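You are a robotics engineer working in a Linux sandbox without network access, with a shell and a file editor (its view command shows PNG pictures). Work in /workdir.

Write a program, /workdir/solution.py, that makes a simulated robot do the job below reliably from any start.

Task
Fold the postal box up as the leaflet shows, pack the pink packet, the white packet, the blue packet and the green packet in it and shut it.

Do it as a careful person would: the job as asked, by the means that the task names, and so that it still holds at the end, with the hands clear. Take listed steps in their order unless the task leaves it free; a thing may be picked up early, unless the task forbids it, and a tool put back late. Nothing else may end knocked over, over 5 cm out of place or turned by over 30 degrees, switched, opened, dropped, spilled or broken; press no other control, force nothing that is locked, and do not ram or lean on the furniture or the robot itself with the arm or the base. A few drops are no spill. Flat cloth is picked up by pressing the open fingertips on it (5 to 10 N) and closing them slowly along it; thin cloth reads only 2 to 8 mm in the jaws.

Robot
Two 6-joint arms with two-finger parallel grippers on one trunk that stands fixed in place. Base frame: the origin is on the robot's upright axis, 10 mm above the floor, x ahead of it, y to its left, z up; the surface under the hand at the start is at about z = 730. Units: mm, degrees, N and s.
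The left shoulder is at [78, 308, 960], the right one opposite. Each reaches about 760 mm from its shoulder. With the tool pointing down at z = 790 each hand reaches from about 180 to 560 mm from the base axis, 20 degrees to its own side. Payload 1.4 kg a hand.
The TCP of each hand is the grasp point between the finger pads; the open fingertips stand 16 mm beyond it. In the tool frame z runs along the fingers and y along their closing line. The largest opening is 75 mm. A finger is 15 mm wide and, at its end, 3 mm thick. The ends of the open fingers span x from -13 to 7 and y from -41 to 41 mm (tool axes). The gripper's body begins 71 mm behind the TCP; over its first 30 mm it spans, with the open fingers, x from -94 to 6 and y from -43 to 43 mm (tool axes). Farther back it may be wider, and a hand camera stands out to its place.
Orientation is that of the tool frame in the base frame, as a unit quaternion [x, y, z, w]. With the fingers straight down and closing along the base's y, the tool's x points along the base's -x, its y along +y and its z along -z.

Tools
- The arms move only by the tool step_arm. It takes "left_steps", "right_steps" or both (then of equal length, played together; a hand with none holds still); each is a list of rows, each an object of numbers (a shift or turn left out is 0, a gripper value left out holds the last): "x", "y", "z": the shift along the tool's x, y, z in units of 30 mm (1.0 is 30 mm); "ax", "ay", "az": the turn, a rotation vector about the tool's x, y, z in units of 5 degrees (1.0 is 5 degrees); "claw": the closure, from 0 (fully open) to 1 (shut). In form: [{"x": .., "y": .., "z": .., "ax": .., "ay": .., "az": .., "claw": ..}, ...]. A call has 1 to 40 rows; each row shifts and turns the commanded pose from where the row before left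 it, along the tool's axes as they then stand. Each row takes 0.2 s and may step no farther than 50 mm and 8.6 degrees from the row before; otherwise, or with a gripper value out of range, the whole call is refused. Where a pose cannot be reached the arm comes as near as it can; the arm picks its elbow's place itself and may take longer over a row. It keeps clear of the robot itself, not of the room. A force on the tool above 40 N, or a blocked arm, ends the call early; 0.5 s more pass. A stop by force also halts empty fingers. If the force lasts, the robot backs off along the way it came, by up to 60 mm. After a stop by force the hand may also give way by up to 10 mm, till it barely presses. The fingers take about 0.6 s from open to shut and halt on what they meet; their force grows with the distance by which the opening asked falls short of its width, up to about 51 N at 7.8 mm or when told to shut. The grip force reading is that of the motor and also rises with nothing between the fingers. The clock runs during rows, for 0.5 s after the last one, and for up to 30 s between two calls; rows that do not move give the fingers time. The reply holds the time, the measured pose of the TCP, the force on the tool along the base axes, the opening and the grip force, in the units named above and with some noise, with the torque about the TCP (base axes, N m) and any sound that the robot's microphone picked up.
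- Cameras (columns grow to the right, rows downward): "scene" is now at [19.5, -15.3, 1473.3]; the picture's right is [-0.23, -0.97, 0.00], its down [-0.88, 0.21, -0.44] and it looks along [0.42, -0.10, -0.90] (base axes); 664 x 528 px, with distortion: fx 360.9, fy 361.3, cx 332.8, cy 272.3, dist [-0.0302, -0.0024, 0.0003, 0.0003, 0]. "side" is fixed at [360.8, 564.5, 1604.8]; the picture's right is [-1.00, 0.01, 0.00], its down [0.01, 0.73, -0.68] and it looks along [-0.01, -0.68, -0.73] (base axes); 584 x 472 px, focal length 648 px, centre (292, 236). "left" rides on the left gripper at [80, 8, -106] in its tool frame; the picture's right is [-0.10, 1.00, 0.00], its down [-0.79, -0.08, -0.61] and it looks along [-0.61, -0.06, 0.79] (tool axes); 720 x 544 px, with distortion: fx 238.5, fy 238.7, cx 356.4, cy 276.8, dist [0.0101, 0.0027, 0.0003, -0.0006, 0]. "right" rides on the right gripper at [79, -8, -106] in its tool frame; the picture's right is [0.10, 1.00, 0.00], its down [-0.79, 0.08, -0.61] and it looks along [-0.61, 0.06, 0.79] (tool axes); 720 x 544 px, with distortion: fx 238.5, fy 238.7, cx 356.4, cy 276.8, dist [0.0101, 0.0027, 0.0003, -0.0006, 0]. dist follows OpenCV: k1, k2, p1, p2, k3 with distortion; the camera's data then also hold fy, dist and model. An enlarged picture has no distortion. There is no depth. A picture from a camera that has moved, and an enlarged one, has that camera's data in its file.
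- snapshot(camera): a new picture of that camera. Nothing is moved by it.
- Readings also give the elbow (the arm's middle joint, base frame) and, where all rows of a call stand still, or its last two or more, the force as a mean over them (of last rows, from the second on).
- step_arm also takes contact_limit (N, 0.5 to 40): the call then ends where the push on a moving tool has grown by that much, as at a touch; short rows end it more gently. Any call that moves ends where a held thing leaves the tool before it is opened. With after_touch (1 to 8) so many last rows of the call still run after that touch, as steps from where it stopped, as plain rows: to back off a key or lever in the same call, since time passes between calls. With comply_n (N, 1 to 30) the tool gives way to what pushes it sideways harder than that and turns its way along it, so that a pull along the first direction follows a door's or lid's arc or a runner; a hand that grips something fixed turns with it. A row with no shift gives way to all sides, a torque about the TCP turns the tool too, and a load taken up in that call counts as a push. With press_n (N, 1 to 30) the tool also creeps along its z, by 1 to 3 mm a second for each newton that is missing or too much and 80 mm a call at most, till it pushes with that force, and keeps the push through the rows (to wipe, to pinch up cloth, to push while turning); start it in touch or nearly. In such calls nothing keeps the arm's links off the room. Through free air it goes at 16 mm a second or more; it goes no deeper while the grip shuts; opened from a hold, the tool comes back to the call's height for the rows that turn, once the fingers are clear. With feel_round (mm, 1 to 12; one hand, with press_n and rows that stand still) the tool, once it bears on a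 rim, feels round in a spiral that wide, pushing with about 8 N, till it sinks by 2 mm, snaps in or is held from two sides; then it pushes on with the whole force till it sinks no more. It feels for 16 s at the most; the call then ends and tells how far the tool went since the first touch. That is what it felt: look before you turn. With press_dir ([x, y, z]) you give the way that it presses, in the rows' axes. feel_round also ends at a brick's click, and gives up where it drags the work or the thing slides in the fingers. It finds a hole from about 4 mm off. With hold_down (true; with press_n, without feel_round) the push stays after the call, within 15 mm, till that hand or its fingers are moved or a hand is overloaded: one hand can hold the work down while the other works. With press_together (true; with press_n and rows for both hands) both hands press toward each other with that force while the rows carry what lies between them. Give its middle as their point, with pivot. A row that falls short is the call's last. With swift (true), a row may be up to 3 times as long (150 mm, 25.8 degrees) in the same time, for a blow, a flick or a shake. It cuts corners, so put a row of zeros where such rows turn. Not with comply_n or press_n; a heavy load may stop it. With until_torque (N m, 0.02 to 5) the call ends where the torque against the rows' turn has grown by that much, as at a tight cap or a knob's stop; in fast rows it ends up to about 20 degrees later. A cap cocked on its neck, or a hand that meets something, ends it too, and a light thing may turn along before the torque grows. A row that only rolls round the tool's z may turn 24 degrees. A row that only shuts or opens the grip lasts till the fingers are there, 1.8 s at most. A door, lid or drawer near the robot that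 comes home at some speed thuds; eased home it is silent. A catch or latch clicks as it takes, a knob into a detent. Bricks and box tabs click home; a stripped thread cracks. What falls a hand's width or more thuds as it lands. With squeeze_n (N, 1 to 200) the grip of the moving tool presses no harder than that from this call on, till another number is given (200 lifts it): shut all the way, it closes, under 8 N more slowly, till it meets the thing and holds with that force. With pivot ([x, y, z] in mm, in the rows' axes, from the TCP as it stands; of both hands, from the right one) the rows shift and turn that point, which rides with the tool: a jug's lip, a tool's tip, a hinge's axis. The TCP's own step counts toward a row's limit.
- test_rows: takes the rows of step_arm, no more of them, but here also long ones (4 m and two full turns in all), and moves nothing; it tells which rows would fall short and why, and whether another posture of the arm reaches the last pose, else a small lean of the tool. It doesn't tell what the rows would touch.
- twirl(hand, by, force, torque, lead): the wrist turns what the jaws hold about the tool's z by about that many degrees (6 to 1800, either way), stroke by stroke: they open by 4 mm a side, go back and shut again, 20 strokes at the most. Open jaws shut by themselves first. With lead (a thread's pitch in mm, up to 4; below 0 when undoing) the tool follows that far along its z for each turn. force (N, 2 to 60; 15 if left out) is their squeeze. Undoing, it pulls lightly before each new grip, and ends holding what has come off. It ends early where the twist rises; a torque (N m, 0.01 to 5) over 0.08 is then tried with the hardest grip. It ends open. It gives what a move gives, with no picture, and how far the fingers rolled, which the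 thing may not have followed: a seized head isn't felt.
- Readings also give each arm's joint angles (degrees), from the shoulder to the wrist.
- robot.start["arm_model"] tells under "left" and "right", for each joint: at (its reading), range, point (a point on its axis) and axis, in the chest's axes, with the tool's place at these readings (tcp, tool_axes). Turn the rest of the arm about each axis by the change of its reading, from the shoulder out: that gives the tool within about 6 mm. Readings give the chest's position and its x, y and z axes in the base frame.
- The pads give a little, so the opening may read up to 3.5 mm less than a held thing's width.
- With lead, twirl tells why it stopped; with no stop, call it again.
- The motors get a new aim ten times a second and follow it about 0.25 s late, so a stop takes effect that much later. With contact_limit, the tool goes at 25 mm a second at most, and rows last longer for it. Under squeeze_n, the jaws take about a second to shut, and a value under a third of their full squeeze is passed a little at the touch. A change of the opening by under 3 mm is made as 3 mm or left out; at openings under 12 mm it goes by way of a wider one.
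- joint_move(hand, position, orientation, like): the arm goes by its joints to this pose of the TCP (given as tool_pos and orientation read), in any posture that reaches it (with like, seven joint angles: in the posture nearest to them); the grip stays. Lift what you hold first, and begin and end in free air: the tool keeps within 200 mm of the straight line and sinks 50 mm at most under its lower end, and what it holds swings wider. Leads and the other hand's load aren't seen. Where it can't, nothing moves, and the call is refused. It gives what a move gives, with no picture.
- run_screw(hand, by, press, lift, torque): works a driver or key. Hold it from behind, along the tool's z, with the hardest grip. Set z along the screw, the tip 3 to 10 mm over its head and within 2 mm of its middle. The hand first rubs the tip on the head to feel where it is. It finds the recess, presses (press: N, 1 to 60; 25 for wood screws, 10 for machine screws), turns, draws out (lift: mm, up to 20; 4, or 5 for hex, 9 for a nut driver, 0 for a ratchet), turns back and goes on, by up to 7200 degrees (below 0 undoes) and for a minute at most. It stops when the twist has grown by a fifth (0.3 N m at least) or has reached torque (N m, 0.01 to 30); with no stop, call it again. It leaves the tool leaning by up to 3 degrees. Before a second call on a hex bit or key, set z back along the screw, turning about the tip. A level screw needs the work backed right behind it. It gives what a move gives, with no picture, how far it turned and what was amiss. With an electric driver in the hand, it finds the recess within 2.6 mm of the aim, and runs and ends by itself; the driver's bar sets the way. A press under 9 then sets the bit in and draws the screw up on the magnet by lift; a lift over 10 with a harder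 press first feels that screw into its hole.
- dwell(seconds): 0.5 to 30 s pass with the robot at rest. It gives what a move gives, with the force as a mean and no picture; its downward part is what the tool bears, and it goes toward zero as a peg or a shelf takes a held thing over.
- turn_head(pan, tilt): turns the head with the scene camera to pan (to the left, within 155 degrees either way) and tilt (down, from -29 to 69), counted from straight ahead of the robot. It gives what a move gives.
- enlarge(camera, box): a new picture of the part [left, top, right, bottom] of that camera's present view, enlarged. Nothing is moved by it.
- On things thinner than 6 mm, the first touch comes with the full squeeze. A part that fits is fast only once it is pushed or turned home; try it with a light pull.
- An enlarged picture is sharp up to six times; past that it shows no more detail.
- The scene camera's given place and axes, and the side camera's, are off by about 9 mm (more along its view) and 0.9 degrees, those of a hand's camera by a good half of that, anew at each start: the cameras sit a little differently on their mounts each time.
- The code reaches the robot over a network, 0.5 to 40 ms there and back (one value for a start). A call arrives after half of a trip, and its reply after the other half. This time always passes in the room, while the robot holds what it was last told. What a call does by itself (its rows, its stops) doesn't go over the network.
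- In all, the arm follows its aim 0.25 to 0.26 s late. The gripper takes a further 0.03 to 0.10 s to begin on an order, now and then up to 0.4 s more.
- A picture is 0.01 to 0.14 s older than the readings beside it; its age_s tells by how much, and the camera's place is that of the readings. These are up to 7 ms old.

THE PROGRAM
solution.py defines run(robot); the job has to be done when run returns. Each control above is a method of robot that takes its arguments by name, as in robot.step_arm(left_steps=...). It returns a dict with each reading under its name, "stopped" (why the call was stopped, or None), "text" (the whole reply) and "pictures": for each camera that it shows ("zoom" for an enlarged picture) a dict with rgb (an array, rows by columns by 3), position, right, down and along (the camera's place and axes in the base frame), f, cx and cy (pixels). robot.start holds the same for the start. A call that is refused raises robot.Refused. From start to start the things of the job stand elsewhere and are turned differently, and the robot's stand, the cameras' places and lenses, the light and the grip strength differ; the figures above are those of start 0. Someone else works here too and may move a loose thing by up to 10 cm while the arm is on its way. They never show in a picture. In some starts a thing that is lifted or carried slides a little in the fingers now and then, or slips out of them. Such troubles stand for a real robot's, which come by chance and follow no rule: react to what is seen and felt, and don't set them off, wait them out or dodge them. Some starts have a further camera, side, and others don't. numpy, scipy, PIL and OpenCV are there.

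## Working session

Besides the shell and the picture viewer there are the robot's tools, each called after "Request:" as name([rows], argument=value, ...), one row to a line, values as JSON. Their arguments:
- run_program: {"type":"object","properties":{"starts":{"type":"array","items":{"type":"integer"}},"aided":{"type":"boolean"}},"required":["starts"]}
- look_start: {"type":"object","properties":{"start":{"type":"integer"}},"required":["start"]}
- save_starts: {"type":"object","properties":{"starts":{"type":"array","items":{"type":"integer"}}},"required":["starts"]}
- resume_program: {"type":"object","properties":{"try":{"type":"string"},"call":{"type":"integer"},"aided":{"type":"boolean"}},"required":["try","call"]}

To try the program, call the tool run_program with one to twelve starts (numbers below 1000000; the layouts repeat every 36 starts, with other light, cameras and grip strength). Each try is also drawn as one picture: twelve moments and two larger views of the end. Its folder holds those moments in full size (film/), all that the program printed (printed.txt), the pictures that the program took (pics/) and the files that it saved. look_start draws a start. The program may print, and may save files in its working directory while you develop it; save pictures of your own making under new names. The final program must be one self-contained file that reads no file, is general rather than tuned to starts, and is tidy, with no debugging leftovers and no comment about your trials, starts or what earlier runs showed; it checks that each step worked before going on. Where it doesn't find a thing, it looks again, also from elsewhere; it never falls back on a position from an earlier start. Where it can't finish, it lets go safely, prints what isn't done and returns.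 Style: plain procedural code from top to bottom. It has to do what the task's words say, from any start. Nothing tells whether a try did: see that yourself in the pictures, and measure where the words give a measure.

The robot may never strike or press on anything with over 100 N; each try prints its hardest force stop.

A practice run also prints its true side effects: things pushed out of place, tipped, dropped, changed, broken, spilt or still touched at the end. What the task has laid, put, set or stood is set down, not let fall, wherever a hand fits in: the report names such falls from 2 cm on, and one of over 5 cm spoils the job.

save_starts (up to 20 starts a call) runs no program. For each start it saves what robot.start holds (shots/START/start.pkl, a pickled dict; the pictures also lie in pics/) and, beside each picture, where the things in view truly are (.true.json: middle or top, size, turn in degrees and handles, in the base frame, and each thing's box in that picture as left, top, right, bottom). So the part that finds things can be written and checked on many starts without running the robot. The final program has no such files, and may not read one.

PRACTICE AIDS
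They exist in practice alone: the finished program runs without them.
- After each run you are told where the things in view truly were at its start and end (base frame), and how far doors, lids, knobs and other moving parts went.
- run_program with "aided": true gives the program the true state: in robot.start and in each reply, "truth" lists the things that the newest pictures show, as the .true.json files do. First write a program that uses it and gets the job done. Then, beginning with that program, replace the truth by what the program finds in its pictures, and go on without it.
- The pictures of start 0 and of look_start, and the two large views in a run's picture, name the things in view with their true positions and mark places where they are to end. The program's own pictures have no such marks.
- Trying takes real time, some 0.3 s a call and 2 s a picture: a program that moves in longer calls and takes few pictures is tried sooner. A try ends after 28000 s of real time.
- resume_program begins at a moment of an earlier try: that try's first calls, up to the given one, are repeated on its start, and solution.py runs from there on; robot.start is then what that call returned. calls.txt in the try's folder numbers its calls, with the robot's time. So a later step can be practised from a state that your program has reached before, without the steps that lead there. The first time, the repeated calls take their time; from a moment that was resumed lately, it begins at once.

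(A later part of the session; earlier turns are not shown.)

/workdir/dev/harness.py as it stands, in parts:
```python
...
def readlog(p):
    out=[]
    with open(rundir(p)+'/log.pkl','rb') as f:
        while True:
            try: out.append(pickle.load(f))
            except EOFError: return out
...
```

```bash
cd /workdir && cat src/b_box.py src/f_start.py | head -c 29000; cat dev/s; cat dev/dry.py
```

```text
# ---------------------------------------------------------------- the box

# Box frame: origin under the middle of the floor, x to the front wall, y to the right side, z up.
CARD = 3.0
PACKETS = {"pink": (70, 44, 26), "white": (72, 42, 19), "blue": (66, 46, 21), "green": (68, 42, 28)}
LOCKED = {"front": 90, "top": 78, "inner": 102, "left side": 89, "right side": 89, "left front ear": 90, "right front ear": 90}


def mirrored(half):
    return half + [(x, -y) for x, y in half[::-1]]


def list_panels():
    """name: (parent, point on the crease, way from the crease outward, outline in the flat blank)."""
    panels = {
        "floor": (None, None, None, mirrored([(91.6, 106.5), (-91.6, 106.5)])),
        "front": ("floor", (91.6, 0), (1, 0), mirrored([(139.6, 108), (91.6, 108)])),
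        "top": ("front", (139.6, 0), (1, 0), mirrored([(146.4, 103.6), (139.6, 104)])),
        "inner": ("top", (146.4, 0), (1, 0), mirrored([(192.6, 41.5), (195.5, 43), (195.5, 75), (192.6, 76.5),
                                                       (192.6, 100.8), (146.4, 103.6)])),
        "back": ("floor", (-91.6, 0), (-1, 0), mirrored([(-91.6, 106.5), (-139.6, 106.5)])),
        "lid": ("back", (-139.6, 0), (-1, 0), mirrored([(-139.6, 102.5), (-312.5, 102.5)])),
        "flap": ("lid", (-312.5, 0), (-1, 0), mirrored([(-312.5, 97.4), (-352.3, 85.4)])),
    }
    for s, name in ((1, "right "), (-1, "left ")):
        for part, parent, crease, way, outline in (
                ("side", "floor", (0, 106.5), (0, 1),
                 [(88.2, 106.5), (88.2, 154.5), (-88.2, 154.5), (-88.2, 106.5)]),
                ("front ear", name + "side", (88.2, 131), (1, 0),
                 [(88.2, 110), (148.2, 110), (148.2, 142.5), (128.4, 152.5), (88.2, 152.5)]),
                ("back ear", name + "side", (-88.2, 131), (-1, 0),
                 [(-88.2, 152.5), (-123.4, 152.5), (-143.5, 142.5), (-143.5, 110), (-88.2, 110)]),
                ("wing", "lid", (-226, 102.1), (0, 1),
                 [(-145, 102.5), (-146.8, 109.3), (-155.7, 121.3), (-170.7, 132.2), (-189.5, 142),
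                  (-290.3, 142), (-305.8, 102.5)])):
            panels[name + part] = (parent, (crease[0], s * crease[1]), (way[0], s * way[1]),
                                   [(x, s * y) for x, y in outline][::s])
    return panels


PANELS = list_panels()
# A crease's frame in the flat blank: x along it, y out across its panel, z toward the box's inside.
CREASES = {name: shift(*at, CARD / 2) @ turn(2, np.degrees(np.arctan2(way[1], way[0])) - 90)
           for name, (parent, at, way, _) in PANELS.items() if parent}


def crease_turn(name, degrees):
    return CREASES[name] @ turn(0, degrees) @ inv(CREASES[name])


def panel_poses(box, folds):
    """For each panel, the transform from the flat blank to where the panel now is."""
    poses = {"floor": box}
    for name, (parent, _, _, _) in PANELS.items():
        if parent:
            poses[name] = poses[parent] @ crease_turn(name, folds.get(name, 0.0))
    return poses


def crease_frame(name, folds=None):
    """The crease's frame in the box frame, turned with its panel."""
    return panel_poses(EYE, {**S["folds"], **(folds or {})})[name] @ CREASES[name]


def pose_stack(box, folds):
    return np.array(list(panel_poses(box, folds).values()))


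def list_edges():
    """Frames along the panels' outlines in the flat blank (x along the edge, y outward), and the panel of each."""
    frames, owners = [], []
    for number, (_, _, _, outline) in enumerate(PANELS.values()):
        corners = np.array(outline, float)
        for a, b in zip(corners, np.roll(corners, -1, 0)):
            length, way = norm(b - a), unit(b - a)
            for t in np.linspace(3, length - 3, int(length / 4)) if length > 9 else []:
                frames.append(shift(*a + way * t, CARD / 2) @ turn(2, np.degrees(np.arctan2(-way[1], -way[0]))))
                owners.append(number)
    return np.array(frames), np.array(owners)


def draw_blank():
    """The number of the panel at each millimetre of the flat blank, from (-400, -200) on."""
    numbers = np.full((400, 640), 255, np.uint8)
    for number, (_, _, _, outline) in enumerate(PANELS.values()):
        cv2.fillPoly(numbers, [np.int32(np.round(np.add(outline, (400, 200))))], number)
    return numbers


EDGES, EDGE_PANEL = list_edges()
BLANK = draw_blank()
OUTLINES = [np.array([np.insert(outline, 2, z, 1) for z in np.linspace(0.3, CARD - 0.3, 4)]) for _, _, _, outline in PANELS.values()]
# Those of the edges that are cut, not creased.
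CUT = BLANK[tuple(np.int32((EDGES @ (0, 1.6, 0, 1))[:, 1::-1] + (200.5, 400.5)).T)] == 255


def panel_hits(poses, points):
    """Where the ray from the origin through each point meets each panel: 1 is at the point, inf is a miss."""
    eye, goals = carry(inv(poses), [(0, 0, 0)]), carry(inv(poses), points)
    share = (CARD / 2 - eye[..., 2]) / (goals[..., 2] - eye[..., 2] + 1e-9)
    x, y = (np.clip(eye[..., i] + share * (goals[..., i] - eye[..., i]) + middle + 0.5, 0, size).astype(int)
            for i, middle, size in ((0, 400, 639), (1, 200, 399)))
    return np.where((BLANK[y, x] == np.arange(len(poses))[:, None]) & (share > 0), share, np.inf)
# ---------------------------------------------------------------- getting to know the place

def wake(robot):
    """Take the first readings and swing both arms up and out of the scene camera's view."""
    start = robot.start
    S.clear()
    S.update(robot=robot, pictures=start["pictures"], q={}, width={}, unsure=set(), packets={}, obstacles=[], folds=dict.fromkeys(CREASES, 0.0),
             table_z=735.0, cal=dict.fromkeys(SIDE, CAL_MEAN), aim={hand: read_tcp(start, hand) for hand in SIDE})
    S["mount"] = {hand: inv(S["aim"][hand]) @ stated_pose(start["pictures"][hand]) for hand in SIDE}
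    take_readings(start)
    S["want"] = dict(S["q"])
    for hand in SIDE:
        raised = np.r_[S["q"][hand][0], PARKED[1:]]
        follow(hand, np.vstack([joint_line(S["q"][hand], raised, 4)[1:], joint_line(raised, PARKED, 4)[1:]]))
    robot.turn_head(pan=0, tilt=62)


def scene_picture():
    return S["robot"].snapshot(camera="scene")["pictures"]["scene"]


def camera_pose(camera):
    return S["scene"] if camera == "scene" else hand_camera(camera, S["q"][camera])


def box_picture(camera="scene"):
    """An enlarged picture of the part of a camera's view that holds the box."""
    whole = S["pictures"][camera]
    height, width = whole["rgb"].shape[:2]
    frames = pose_stack(inv(camera_pose(camera)) @ S["box"], S["folds"])[EDGE_PANEL] @ EDGES
    pixels = np.clip(to_pixels(whole, frames[:, :3, 3]), 0, (width, height))
    half = np.array([width, height]) / 2 * np.clip(((np.ptp(pixels, axis=0) + 44) / (width, height)).max(), 0.2, 0.95)
    middle = np.clip((pixels.min(0) + pixels.max(0)) / 2, half + 1, (width - 2, height - 2) - half)
    return S["robot"].enlarge(camera=camera, box=np.r_[middle - half, middle + half].astype(int).tolist())["pictures"]["zoom"]


def find_blank():
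    """Find the flat blank. It also tells how high over the table the scene camera is, and how it is tilted."""
    for pan in (0, -20, 20):
        S["robot"].turn_head(pan=pan, tilt=62)
        picture = scene_picture()
        stated = stated_pose(picture)
        S["scene"], S["box"] = shift(0, 0, -S["table_z"]) @ stated, EYE
        S["box"], agreement = search_box(picture, colour_maps(picture),
                                         grid(np.arange(200, 700, 40), np.arange(-480, 481, 40), np.arange(0, 360, 15)))
        log("blank", agreement * 100)
        if agreement > 0.35:
            view, _ = fit_view(box_picture(), inv(S["scene"]) @ S["box"], (24, 16, 10, 6, 4, 3))
            scene = turn(2, flat_numbers(stated @ view)[2]) @ inv(view)
            S["table_z"] = stated[2, 3] - scene[2, 3]
            scene[:2, 3] = stated[:2, 3]
            S["scene"], S["box"] = scene, scene @ view
            return
    raise GiveUp("the flat box is not in sight")


def find_leaflet():
    """Where a parked arm may hide the leaflet, the arms swing aside for another look."""
    finds = []
    for swing in (PARKED[0], -100, 10):
        for hand in SIDE:
            follow(hand, joint_line(S["want"][hand], np.r_[swing, PARKED[1:]], 4)[1:])
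        picture = scene_picture()
        finds.append(search_leaflet(picture, colour_maps(picture)))
        log("leaflet", flat_numbers(finds[-1][0]), finds[-1][1] * 100)
        if finds[-1][1] > 1.1:
            break
    park(*SIDE)
    return max(finds, key=lambda find: find[1])[0]


def map_table(leaflet, picture):
    """Find the table's edge, and whatever else is in the way on the table."""
    maps = colour_maps(picture)
    S["obstacles"] = [(leaflet @ turn(0, 60) @ shift(0, 152, -60), (210, 152, 60))]
    cells, view = MAP.reshape(-1, 3), inv(S["scene"])
    thin = cv2.dilate(cv2.morphologyEx(maps["light"], cv2.MORPH_BLACKHAT, np.ones((7, 7))), np.ones((3, 3))) > 0.2
    green = ndimage.binary_opening(sample(maps["table"] * ~thin, to_pixels(picture, carry(view, MAP))) > 0.5)
    # The line of sight to each cell, as a string of balls.
    sights = np.insert(cells + (S["scene"][:3, 3] - cells) * np.r_[0, 0.02, 0.1:0.8:0.05][:, None, None], 3, 18, -1)
    work = np.any([block_gaps(sights[:2], *block).min(0) < 0 for block in work_blocks().values()], 0).reshape(green.shape)
    hidden = np.any([ball_gaps(sights[2:], robot_balls(hand, S["q"][hand], 75)[:BODY + 8]).min(0) < 15 for hand in SIDE]
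                    + [block_gaps(sights, *trunk_blocks()[0]).min(0) < 0], 0).reshape(green.shape)
    parts, _ = ndimage.label(green | work)
    free = (parts == np.bincount(parts[work]).argmax()) & green | (block_gaps(np.insert(MAP, 3, 40, -1), *work_blocks()["floor"]) < 0)
    table = cv2.fillConvexPoly(np.zeros(free.shape, np.uint8), cv2.convexHull(cv2.findNonZero(np.uint8(free))), 1) > 0
    S["table"] = 10 * (ndimage.distance_transform_edt(table) - ndimage.distance_transform_edt(~table))
    things = (S["table"] > 25) & ~(green | work | hidden)
    things |= (block_gaps(sights[0], leaflet @ shift(0, 97, 0), (192, 79, 1)) < 0).reshape(free.shape)
    S["clear"] = 10 * ndimage.distance_transform_edt(~things)


def view_poses(hand):
    """Joint angles from which a hand's camera sees the blank: as unlike each other as can be."""
    rng = np.random.default_rng(0)
    middle = S["box"][:3, 3]
    toward = np.degrees(np.arctan2(*(middle - foot(hand)[:3, 3])[1::-1]))
    lean, roll, spin, x, y, far = rng.uniform((-45, -40, -100, -130, -150, 180), (25, 40, 100, 130, 150, 290), (1200, 6)).T
    lies = turn(2, toward) @ turn(1, lean) @ turn(0, roll) @ turn(2, spin) @ turn(1, 180)
    tips = shift(middle + np.c_[x, y, 0 * x]) @ lies @ shift(np.outer(far, (0.3, 0, -0.95)) - (80, 0, -122))
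    qs = tip_joints(hand, tips[(lies[:, 2] @ (0.3, 0, -0.95, 0) > 0.6) & (tips[:, 2, 3] > 55)])
    qs = qs[(joint_room(qs) > 5) & (qs[:, 2] > 40)]
    qs = qs[spare_room(robot_balls(hand, qs, 0), work_blocks()) > 40]
    chosen = [PARKED]
    for _ in range(min(11, len(qs))):
        chosen.append(qs[cdist(qs, chosen, "seuclidean", V=qs.var(0) + 1).min(1).argmax()])
    return sorted(chosen[1:], key=lambda q: q[5])


def calibrate(hand):
    """Learn where an arm's fingertips truly are from how its camera sees the blank's rim."""
    sights = []
    set_jaws(hand, 0)
    for q in view_poses(hand):
        if find_way(hand, q) is None:
            continue
        travel(hand, q)
        take_readings(S["robot"].dwell(seconds=0.5))
        picture = S["robot"].snapshot(camera=hand)["pictures"][hand]
        view, traced = fit_view(picture, inv(hand_camera(hand, S["q"][hand])) @ S["box"])
        before = S["cal"][hand]
        sights.append((S["q"][hand], picture, traced, pose_stack(S["box"], S["folds"])))
        if len(traced[0]) < 70 or (rms := fit_arm(hand, sights)) > 0.6:
            S["cal"][hand] = before
            sights.pop()
    park(hand)
    log("cal", hand, len(sights), locals().get("rms", 0) * 100)
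    return len(sights) >= 6


# ---------------------------------------------------------------- keeping track of the work

def plausible(folds):
    """What hardly shows follows from the rest: the strip on top of the front wall takes its usual share of its
    two creases' sum, and the front wall only stands upright when it is locked over the ears."""
    if folds["front"] > 78:
        return {**folds, **LOCKED, "front": folds["front"]}
    both = np.clip(folds["top"] + folds["inner"], 0, 125)
    top = np.interp(both, (0, 22, 62, 85, 180), (0, 2, 45, 52, 78))
    return {**folds, "top": top, "inner": both - top}


def fit_box(picture, maps, moved):
    """Seek the moved creases' angles over their whole range, and refine the other folds and the box's place."""
    card, edges = maps["card"] - maps["table"] - maps["white"], edge_map(picture) - 0.3
    view, expected = inv(S["scene"]) @ S["box"], S["folds"]
    best = {"x": 0.0, "y": 0.0, "yaw": 0.0, **expected}

    def misfit(values, names):
        state = plausible({**best, **dict(zip(names, values))})
        surprise = np.log1p(np.square([state[name] - angle for name, angle in expected.items()]) / 25).sum()
        return 3 * surprise - likeness(picture, card, edges, pose_stack(view @ flat_pose(state["x"], state["y"], state["yaw"]), state))

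    def seek(bounds, crowd, rounds):
        start = [np.clip(best[name], low + 0.01, high - 0.01) for name, (low, high) in bounds.items()]
        found = differential_evolution(misfit, list(bounds.values()), (list(bounds),), "randtobest1bin", rounds, crowd, tol=0,
                                       mutation=(0.4, 0.9), recombination=0.9, seed=0, polish=False, x0=start)
        best.update(zip(bounds, found.x))
        return found.x - start

    def near(**spreads):
        return {name: (best[name] - spread, best[name] + spread) for name, spread in spreads.items()}

    for far in (20, 8, 5):
        seek(near(x=far, y=far / 2, yaw=far / 6), 5, 13)
        for name, angle in expected.items():
            if angle > 3 and name not in (*moved, "top"):
                best[name] = min(angle + np.arange(-15, 16, 1.5), key=lambda value: misfit([value], [name]))
        if moved:
            seek({name: np.subtract((0, 115), best["top"] * (name == "inner")) for name in moved}, 30, 2 + 3 * min(len(moved), 2) ** 2)
        if norm(seek(near(x=6, y=3, yaw=1, **dict.fromkeys(moved, 12)), 4, 10 + 8 * len(moved))[:2]) < 1.5:
            break
    S["folds"] = plausible({name: max(best[name], 0) for name in expected})
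    shift_box(S["box"] @ flat_pose(best["x"], best["y"], best["yaw"]))


def look(*moved):
    """Park the arms, and measure where the box stands and how far the named creases are folded.
    A box that is not where it was left is sought in the whole view."""
    park(*SIDE)
    for far in (60, 120, 200):
        picture = box_picture()
        true_look(picture, moved, [])
        maps = colour_maps(picture)
        shift_box(search_box(picture, maps, flat_numbers(S["box"]) + grid((-20, 0, 20), (-20, 0, 20), (-6, 0, 6)))[0])
        fit_box(picture, maps, moved)
        agreement = search_box(picture, maps, flat_numbers(S["box"])[None])[1]
        after_look(agreement, 1)
        if agreement > 0.55:
            return
        picture = scene_picture()
        around = grid(np.arange(-far, far + 1, 20), np.arange(-far, far + 1, 20), np.arange(-40, 41, 10))
        shift_box(search_box(picture, colour_maps(picture), flat_numbers(S["box"]) + around)[0])
    if agreement < 0.35:
        raise GiveUp("the box is not to be made out")


def spot_packets(camera, names, least=0.5):
    """Note where a camera sees the named packets. Gives those that it misses."""
    picture = S["robot"].snapshot(camera=camera)["pictures"][camera]
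    maps = colour_maps(picture)
    finds = {name: search_packet(picture, camera_pose(camera), maps, name) for name in names}
    S["packets"].update({name: pose for name, (pose, agreement) in finds.items() if agreement > least})
    if any(a < 0.6 for _, a in finds.values()): log("faint", camera, *[f"{n} {100 * a:.0f}" for n, (_, a) in finds.items() if a < 0.6])
    return [name for name in names if finds[name][1] <= least]


def look_at_packets():
    """A packet that is hidden from the scene camera, and was not laid in the box, is sought with the hands' cameras."""
    park(*SIDE)
    missed = [name for name in spot_packets("scene", PACKETS) if name not in S["packets"] or not is_packed(name)]
    for hand in SIDE:
        for q in view_poses(hand)[::2] if missed else ():
            if missed and find_way(hand, q):
                travel(hand, q)
                missed = spot_packets("scene", spot_packets(hand, missed))
        park(hand)
    if lost := set(missed) - set(S["packets"]):
        raise GiveUp(f"the {min(lost)} packet is not in sight")
#!/usr/bin/env python3
# compact view of a run's o.txt: dev/s run start [from_call]
import sys,glob,re
for d in sorted(glob.glob(f'/workdir/runs/{int(sys.argv[1]):03d}_start{sys.argv[2] if len(sys.argv)>2 else "*"}')):
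    out=[];a=int(sys.argv[3]) if len(sys.argv)>3 else 0;b=int(sys.argv[4]) if len(sys.argv)>4 else 1e9
    for l in open(d+'/o.txt'):
        m=re.match(r'\[(\d+)\] (\S+) ?(.*)',l)
        if not m or not a<=int(m[1])<=b: continue
        n,k,r=m.groups();r=re.sub(r'(\d)\.\d*',r'\1',r.replace('array','')) if k not in('look','pinch','down') else r;r=re.sub(r'[ ,]+',' ',re.sub(r"[()']",'',r)).replace('[ ','[').replace(' ]',']')
        if k in('land','CHECKPOINT','pinch') or 'left the tool' in r or (k=='TEXT' and 'reach' in r): continue
        if k=='look':
            e=re.search(r'err (\[.*?\]|False) (\S+) (\S+) ?(.*)',r);v=[abs(float(x)) for x in e[1].strip('[]').split()] if e[1]!='False' else [0]
            f=re.sub(r'(-?\d+)/(-?\d+)',lambda m:m[1] if abs(int(m[1])-int(m[2]))<4 else m[0],e[4])
            f=re.sub(r' ?(top|inner|[LR]FE) -?\d+/-?\d+','',f) if not f.startswith(('front','LFE','RFE')) and len(f.split())>2 else f
            out.append(f+(f' ERR{e[1]}@{n}' if max(v)>2.5 else '')+(f' low{e[2]},{e[3]}' if float(e[2])<.5 or float(e[3])<.25 else '')+';')
        elif k in('lift','nip','push','lead','roll','shut'): out.append(k+r[0].upper()+r.split()[1])
        elif k=='DONE': out.append(f'<{r.split()[0]}@{n} {r.split()[-1]}s>\n' if r.split()[0] in('0','4','5','6','7','11','12') else '')
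        elif k=='tow': out.append('tow'+(' NONE' if 'None' in r else '')+(' '+r[r.rindex('['):] if not r.endswith('[]') else ''))
        elif k=='place': out.append('place'+' '.join(r.split()[:4]))
        else: out.append(f'{k}@{n} '*(k in('STOPPED','GIVEUP'))+(k+' ')*(k not in('STOPPED','GIVEUP','TEXT'))+r[:90])
    print(d[14:],' '.join(out))
# dry run against a kinematic stand-in: dry.py [nchars] runs solution.py; dry.py L 3 4 5 runs the job on layouts
import os,sys,time
src=open('/workdir/solution.py').read()
exec(src);exec(open('/workdir/dev/fakesurvey.py').read())
class Fake:
    Refused=RuntimeError
    start={'truth':[]}
    def __init__(s): s.p=None;s.sq=200
    def rep(s):
        if s.p is None: s.p={h:foot(h)@arm_frames(h,S['q'][h])[-1] for h in SIDE};s.w=dict(S['width'])
        r={'stopped':None,'text':'','truth':[],'pictures':{}}
        for h in SIDE:
            q=arm_joints(h,inv(foot(h))@s.p[h]);assert np.isfinite(q).all(),'unreachable'
            r.update({h+'_tool_pos':s.p[h][:3,3],h+'_orientation':Rotation.from_matrix(s.p[h][:3,:3]).as_quat(),h+'_joint angles':np.insert(q,2,0),h+'_width':s.w[h],h+'_finger_force':0,h+'_ft_force':np.zeros(3)})
        return r
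    def step_arm(s,**k):
        s.rep()
        for h in SIDE:
            rows=k.get(h+'_steps') or []
            assert len(rows)<=40
            for r in rows:
                if 'squeeze_n' in k: s.sq=k['squeeze_n']
                if 'claw' in r: s.w[h]=max(75*(1-r['claw']),42 if s.sq==6 else 2.3)
            if rows: s.p[h]=foot(h)@arm_frames(h,S['want'][h])[-1]
        return s.rep()
    def __getattr__(s,n): return lambda **k:s.rep()
def look(*a): park(*SIDE)
def look_at_packets(): park(*SIDE)
def calibrate(h): return True
def lies_there(m): park(OTHER[m['hand']]);begin_move(m);return True
def seat_tabs(*a): S['clicks']=2
_bt=bear_through
def bear_through(*a,**k): return _bt(*a,**k) or bool(k.get('sinking'))
_dp=draw_packet
def draw_packet(m): _dp(m);S['packets'][m['name']]=shift((S['box']@(m['tips'][-2]-m['tips'][2]))[:3,3])@S['packets'][m['name']]
def survey(robot): fake_survey(LAYOUT)
LAYOUT=int(os.environ.get('FROM',26))
if sys.argv[1:2]==['L']:
    for LAYOUT in map(int,sys.argv[2:]):
        os.makedirs(f'/tmp/dry/{LAYOUT}',exist_ok=True);os.chdir(f'/tmp/dry/{LAYOUT}');t=time.time();S.clear()
        job(Fake());o=open('o.txt').read().split('\n')
        sc=[(float(l.split()[3]),l.split()[1]) for l in o if l.split()[1:2] and l.split()[1] in('lift','nip','push','lead','roll','shut')]
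        print(LAYOUT,round(time.time()-t),'s',*[f"{k} {sum(' '+k+' ' in l for l in o)}" for k in('place','tow','aside','draw')],'low',*[f'{k}{v:.0f}' for v,k in sorted(sc)[:3]],'|',o[-3][:60] if 'GIVEUP' in o[-3] else 'ok',[l.split()[2] for l in o if 'DONE' in l][-1:],flush=True)
else:
    os.makedirs('/tmp/dry',exist_ok=True);os.chdir('/tmp/dry');t=time.time()
    try: run(Fake())
    finally: print(open('o.txt').read()[-int(sys.argv[1]) if len(sys.argv)>1 else -1500:],'dry time',round(time.time()-t,1))
```

```bash
cd /workdir && cat > /tmp/a.py <<'E'
exec(open('/workdir/dev/harness.py').read())
for s in (48,41):
    seen=0
    for n,c,k,r in readlog((98,s)):
        if 'out of reach' in r['text'] and seen<2:
            seen+=1
            print(s,n,c,{a:(len(b) if isinstance(b,list) else b) for a,b in k.items()},r['stopped']);print([l for l in r['text'].split('\n') if 'reach' in l or 'command' in l])
E
python3 /tmp/a.py; cat src/a_geometry.py | head -c 9000
```

```text
48 747 step_arm {'left_steps': 2, 'squeeze_n': 200} None
["left hand out of reach, approached as far as the arm can: row 1 (row 1: the arm can't take that pose from this posture; short by 0.0 mm and 4.0 degrees)"]
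48 800 step_arm {'right_steps': 35} None
['right hand out of reach, approached as far as the arm can: row 27 (row 27: joint 4 at its end (1 is at the shoulder); short by 17.0 mm and 5.0 degrees)']
41 735 step_arm {'right_steps': 5} None
["right hand out of reach, approached as far as the arm can: row 5 (row 5: the arm would meet the robot's body; short by 9.0 mm and 2.0 degrees)"]
41 736 step_arm {'right_steps': 9, 'squeeze_n': 200} None
["right hand out of reach, approached as far as the arm can: row 1 (row 1: the arm would meet the robot's body; short by 20.0 mm and 4.0 degrees)"]
import re
from functools import partial
from itertools import product

import cv2
import numpy as np
from scipy import ndimage
from scipy.optimize import differential_evolution, least_squares
from scipy.spatial.distance import cdist
from scipy.spatial.transform import Rotation

inv = np.linalg.inv
norm = np.linalg.norm
EYE = np.eye(4)

# What the program knows at present: readings, calibration, the box and its surroundings.
S = {}


class GiveUp(Exception):
    """A step cannot be done."""


# ---------------------------------------------------------------- rigid transforms

def turn(axis, degrees):
    """4x4 turn(s) about coordinate axis 0, 1 or 2."""
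    a = np.radians(degrees)
    m = np.zeros(np.shape(a) + (4, 4)) + EYE
    i, j = (axis + 1) % 3, (axis + 2) % 3
    m[..., i, i] = m[..., j, j] = np.cos(a)
    m[..., j, i] = np.sin(a)
    m[..., i, j] = -np.sin(a)
    return m


def shift(*xyz):
    """4x4 shift(s), from three numbers or an array of vectors."""
    v = np.asarray(xyz if len(xyz) == 3 else xyz[0], float)
    m = np.zeros(v.shape[:-1] + (4, 4)) + EYE
    m[..., :3, 3] = v
    return m


def motion(x):
    """4x4 from a shift and a rotation vector in degrees."""
    m = shift(x[:3])
    m[:3, :3] = cv2.Rodrigues(np.radians(np.asarray(x[3:6], float)))[0]
    return m


def unmotion(m):
    return np.r_[m[:3, 3], np.degrees(Rotation.from_matrix(m[:3, :3]).as_rotvec())]


def carry(m, points):
    """Points under one transform, or under each of several."""
    return np.asarray(points, float) @ np.swapaxes(m[..., :3, :3], -1, -2) + (m[:3, 3] if m.ndim == 2 else m[..., None, :3, 3])


def unit(v):
    v = np.asarray(v, float)
    return v / (norm(v, axis=-1, keepdims=True) + 1e-9)


def flat_pose(x, y, yaw):
    return shift(np.stack([x, y, 0 * x], -1)) @ turn(2, yaw)


def flat_numbers(m):
    return np.array([m[0, 3], m[1, 3], np.degrees(np.arctan2(m[1, 0], m[0, 0]))])


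def grid(*axes):
    return np.stack(np.meshgrid(*axes, indexing="ij"), -1).reshape(-1, len(axes)).astype(float)


def between(a, b, step, turn_step=6.0):
    """Poses along the straight line from a (left out) to b."""
    spin = unmotion(inv(a) @ b)[3:]
    way = b[:3, 3] - a[:3, 3]
    n = int(max(norm(way) / step, norm(spin) / turn_step)) + 1
    return [shift(way * k / n) @ a @ motion(np.r_[0, 0, 0, spin * k / n]) for k in range(1, n + 1)]


# ---------------------------------------------------------------- the arms

SIDE = {"left": 1, "right": -1}
OTHER = {"left": "right", "right": "left"}
JOINT_LOW = np.array([-148, -88, 2, -88, 2, -118.0])
JOINT_HIGH = np.array([173, 118, 175, 88, 178, 118.0])
TOOL = shift(166.3, 0, -44) @ turn(1, 90)
TIP = shift(0, 0, 14)


def arm_frames(hand, q):
    """Frames of the six links and of the TCP, counted from the arm's foot."""
    s = SIDE[hand]
    q = np.asarray(q, float)
    frames = [turn(2, -s * q[..., 0])]
    for link in (shift(20, 0, 0) @ turn(1, q[..., 1]),
                 shift(0, 0, 264) @ turn(1, q[..., 2] - 90),
                 shift(245, 0, 60) @ turn(1, q[..., 3]),
                 shift(74, 0, 0) @ turn(2, s * (q[..., 4] - 90)),
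                 turn(0, -s * q[..., 5]), TOOL):
        frames.append(frames[-1] @ link)
    return frames


def arm_joints(hand, tcp):
    """Joint angles for TCP pose(s) counted from the arm's foot; NaN where out of reach."""
    s = SIDE[hand]
    wrist = tcp @ inv(TOOL)
    x, y, z = np.moveaxis(wrist[..., :3, 3], -1, 0)
    swing = np.degrees(np.arctan2(y, x))
    m = turn(2, -swing) @ wrist
    yaw = np.arcsin(np.clip(m[..., 1, 0], -1, 1))
    pitch = np.arctan2(-m[..., 2, 0], m[..., 0, 0])
    roll = np.arctan2(-m[..., 1, 2], m[..., 1, 1])
    out = np.hypot(x, y) - 20 - 74 * np.cos(pitch)
    up = z + 74 * np.sin(pitch)
    fore = np.hypot(245, 60)
    c = (out ** 2 + up ** 2 - 264 ** 2 - fore ** 2) / (2 * 264 * fore)
    bend = np.arccos(np.where(np.abs(c) < 1, c, np.nan))
    shoulder = np.degrees(np.arctan2(out, up) - np.arctan2(fore * np.sin(bend), 264 + fore * c))
    elbow = np.degrees(bend + np.arctan2(60, 245))
    return np.stack([-s * swing, shoulder, elbow, np.degrees(pitch) - shoulder - elbow + 90,
                     90 + s * np.degrees(yaw), -s * np.degrees(roll)], -1)


def foot(hand):
    return shift(60, 300 * SIDE[hand], 960)


def weight_torques(hand, q):
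    """Rough torque (N m) of the arm's own weight on each joint."""
    f = arm_frames(hand, q)
    masses = [(1, 1.3, (0, 0, 132)), (2, 1.0, (122, 0, 30)), (3, 0.45, (74, 0, 0)),
              (4, 0.35, (10, 0, 0)), (5, 0.6, (75, 0, -10))]
    torques = np.zeros(np.shape(q))
    for link, mass, centre in masses:
        at = f[link] @ np.r_[centre, 1]
        for j in range(1, min(link, 4) + 1):
            axis = f[j][..., :3, 1] if j < 4 else SIDE[hand] * f[j][..., :3, 2]
            lever = at[..., :3] - f[j][..., :3, 3]
            torques[..., j] += 0.00981 * mass * (axis[..., 1] * lever[..., 0] - axis[..., 0] * lever[..., 1])
    return torques


# An arm's calibration: its foot (6), joint offsets (6), sag per N m (6), camera mount (6).
CAL_MEAN = np.r_[np.zeros(12), 0, 0.05, 0.04, 0.35, 0.9, 0, np.zeros(6)]
CAL_SPREAD = np.r_[12, 12, 15, 1, 1, 1.5, 0.01, 1, 1, 2.5, 2.5, 3,
                   0.001, 0.02, 0.03, 0.2, 0.5, 0.001, 3, 3, 6, 0.4, 0.4, 0.4]


def true_foot(hand, cal):
    return shift(0, 0, -S["table_z"]) @ foot(hand) @ motion(cal[:6])


def true_frames(hand, q, cal=None):
    """Link and TCP frames in the table frame, for joint readings q."""
    cal = S["cal"][hand] if cal is None else cal
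    base = true_foot(hand, cal)
    return [base @ f for f in arm_frames(hand, q + cal[6:12] + cal[12:18] * weight_torques(hand, q))]


def tip_pose(hand, q=None):
    """Pose of the point midway between the fingertips, in the table frame."""
    return true_frames(hand, S["q"][hand] if q is None else q)[-1] @ TIP


def tip_joints(hand, tip):
    """Joint readings at which the fingertips truly have the given pose(s)."""
    cal = S["cal"][hand]
    q = arm_joints(hand, inv(true_foot(hand, cal)) @ np.asarray(tip) @ inv(TIP)) - cal[6:12]
    return q - cal[12:18] * weight_torques(hand, q)


def joint_room(q):
    """Degrees left to the nearest joint limit (a stretched elbow counts as one)."""
    low = JOINT_LOW + [0, 0, 20, 0, 15, 0]
    high = JOINT_HIGH - [0, 0, 0, 0, 15, 0]
    return np.nan_to_num(np.minimum(q - low, high - q), nan=-99).min(-1)
```

```bash
cd /workdir && for s in 48 41; do grep -E "pinch|down|click|roll|rail" runs/098_start$s/o.txt | sed -e 's/TEXT.*click.*/CLICK/' -e 's/\[\([0-9]*\)\] /\1 /' -e 's/np.float64//g' | awk '{printf "%s%s", ($2=="pinch"||$2=="roll"?"\n":" | "), $0}'; done
```

```text
532 roll left 43.5
560 pinch 9 17.7 13.1 [88.7, 91.7, 69.3] | 561 down 17.7 12.9 21.2 91.7
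565 pinch 11 17.4 12.5 [88.7, 90.0, 71.9] | 566 down 17.4 13.1 21.2 89.9
570 pinch 13 17.1 13.1 [88.6, 88.1, 74.7] | 571 down 17.1 12.3 21.2 88.1
575 pinch 8 16.9 8.2 [88.6, 86.6, 76.9] | 576 down 16.9 9.0 21.8 86.6
580 pinch 10 16.3 12.5 [88.7, 84.5, 80.0] | 581 down 16.3 12.6 21.6 84.6
585 pinch 12 15.8 12.3 [88.8, 82.4, 83.0] | 586 down 15.8 12.0 21.4 82.7
590 pinch 15 15.4 17.0 [88.7, 81.4, 84.9] | 591 down 15.3 16.9 21.3 81.3
595 pinch 7 15.4 7.3 [88.7, 80.6, 86.1] | 596 down 15.5 8.1 21.9 80.6
600 pinch 11 15.0 12.0 [88.7, 79.5, 87.8] | 601 down 15.0 11.6 21.5 79.5
605 pinch 14 14.8 16.0 [88.7, 79.0, 88.7] | 606 down 14.7 15.8 21.4 78.8
626 roll left 46.4
654 pinch 9 10.6 6.6 [89.6, 70.0, 106.4] | 655 down 10.7 6.9 21.1 70.0
659 pinch 11 10.4 6.9 [89.6, 69.9, 106.6] | 660 down 10.6 7.9 20.5 70.0
664 pinch 13 9.0 15.3 [90.0, 69.6, 110.5] | 665 down 9.0 15.7 22.1 72.1
669 pinch 8 9.6 8.5 [89.8, 69.6, 108.7] | 670 down 9.7 9.1 23.7 69.6
674 pinch 10 8.7 27.2 [90.0, 69.4, 110.6] | 675 down 8.7 27.7 24.0 69.6
679 pinch 12 12.1 9.3 [89.3, 71.7, 101.3] | 680 down 12.2 10.1 22.3 71.6
684 pinch 15 12.7 12.1 [89.2, 72.2, 100.4] | 685 down 12.7 12.2 18.4 71.8
689 pinch 7 12.1 7.9 [89.4, 70.9, 103.0] | 690 down 12.2 8.5 19.2 70.8
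694 pinch 11 12.0 8.0 [89.4, 70.6, 103.5] | 695 down 12.0 8.3 18.5 70.6
699 pinch 14 9.8 11.0 [89.8, 69.5, 108.6] | 700 down 9.7 11.3 18.2 69.5
720 roll left 46.4
750 pinch 9 10.2 8.6 [89.8, 69.6, 108.7] | 751 down 10.3 8.9 5.2 69.6
755 pinch 11 10.2 9.0 [89.8, 69.6, 108.8] | 756 down 10.2 8.4 3.2 69.6
760 pinch 13 9.0 21.8 [89.9, 70.6, 109.5] | 761 down 9.0 22.1 5.4 71.3
765 pinch 8 10.0 11.4 [89.8, 69.6, 108.7] | 766 down 10.0 10.6 6.9 69.6
770 pinch 10 10.0 11.0 [89.8, 69.5, 109.0] | 771 down 10.0 10.1 5.3 69.5
775 pinch 12 9.0 19.8 [89.9, 70.6, 109.5] | 776 down 9.0 19.7 5.3 71.3
780 pinch 15 8.9 24.1 [89.7, 75.7, 104.6] | 781 down 8.9 23.6 6.5 75.9
785 pinch 7 9.3 8.0 [89.7, 77.9, 102.4] | 786 down 9.3 8.5 5.8 79.9 | 790 CLICK
790 pinch 11 8.9 31.7 [89.6, 80.4, 100.1] | 791 down 8.8 31.6 7.8 80.4 | 803 DONE 5 roll the front wall over the ears 1460
559 roll left 49.1
592 pinch 9 8.8 23.8 [90.0, 69.9, 110.1] | 593 down 8.8 23.8 22.8 70.0
597 pinch 11 9.7 9.5 [89.8, 69.6, 108.4] | 598 down 9.8 10.9 19.5 69.7
602 pinch 13 9.3 23.9 [89.8, 69.5, 109.0] | 603 down 8.9 22.2 18.5 70.6
607 pinch 8 9.8 9.0 [89.8, 69.6, 108.5] | 608 down 9.8 9.8 20.3 69.7
612 pinch 10 9.8 11.4 [89.8, 69.6, 108.6] | 613 down 9.8 11.1 18.2 69.6
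617 pinch 12 8.9 20.6 [90.0, 70.1, 110.0] | 618 down 8.9 20.5 19.5 70.5
622 pinch 15 8.9 21.1 [90.0, 70.2, 109.9] | 623 down 8.9 20.2 17.6 71.3
627 pinch 7 8.9 21.9 [90.0, 70.1, 109.9] | 628 down 8.9 21.7 19.6 70.4
632 pinch 11 8.9 21.8 [90.0, 70.2, 109.9] | 633 down 8.9 22.5 18.7 70.6
637 pinch 14 8.9 18.5 [90.0, 69.8, 110.2] | 638 down 9.0 18.8 20.3 73.1 | 654 CLICK | 654 rail 15 [85.8  3.3 51.1] 81.5 | 656 DONE 5 roll the front wall over the ears 1184
```

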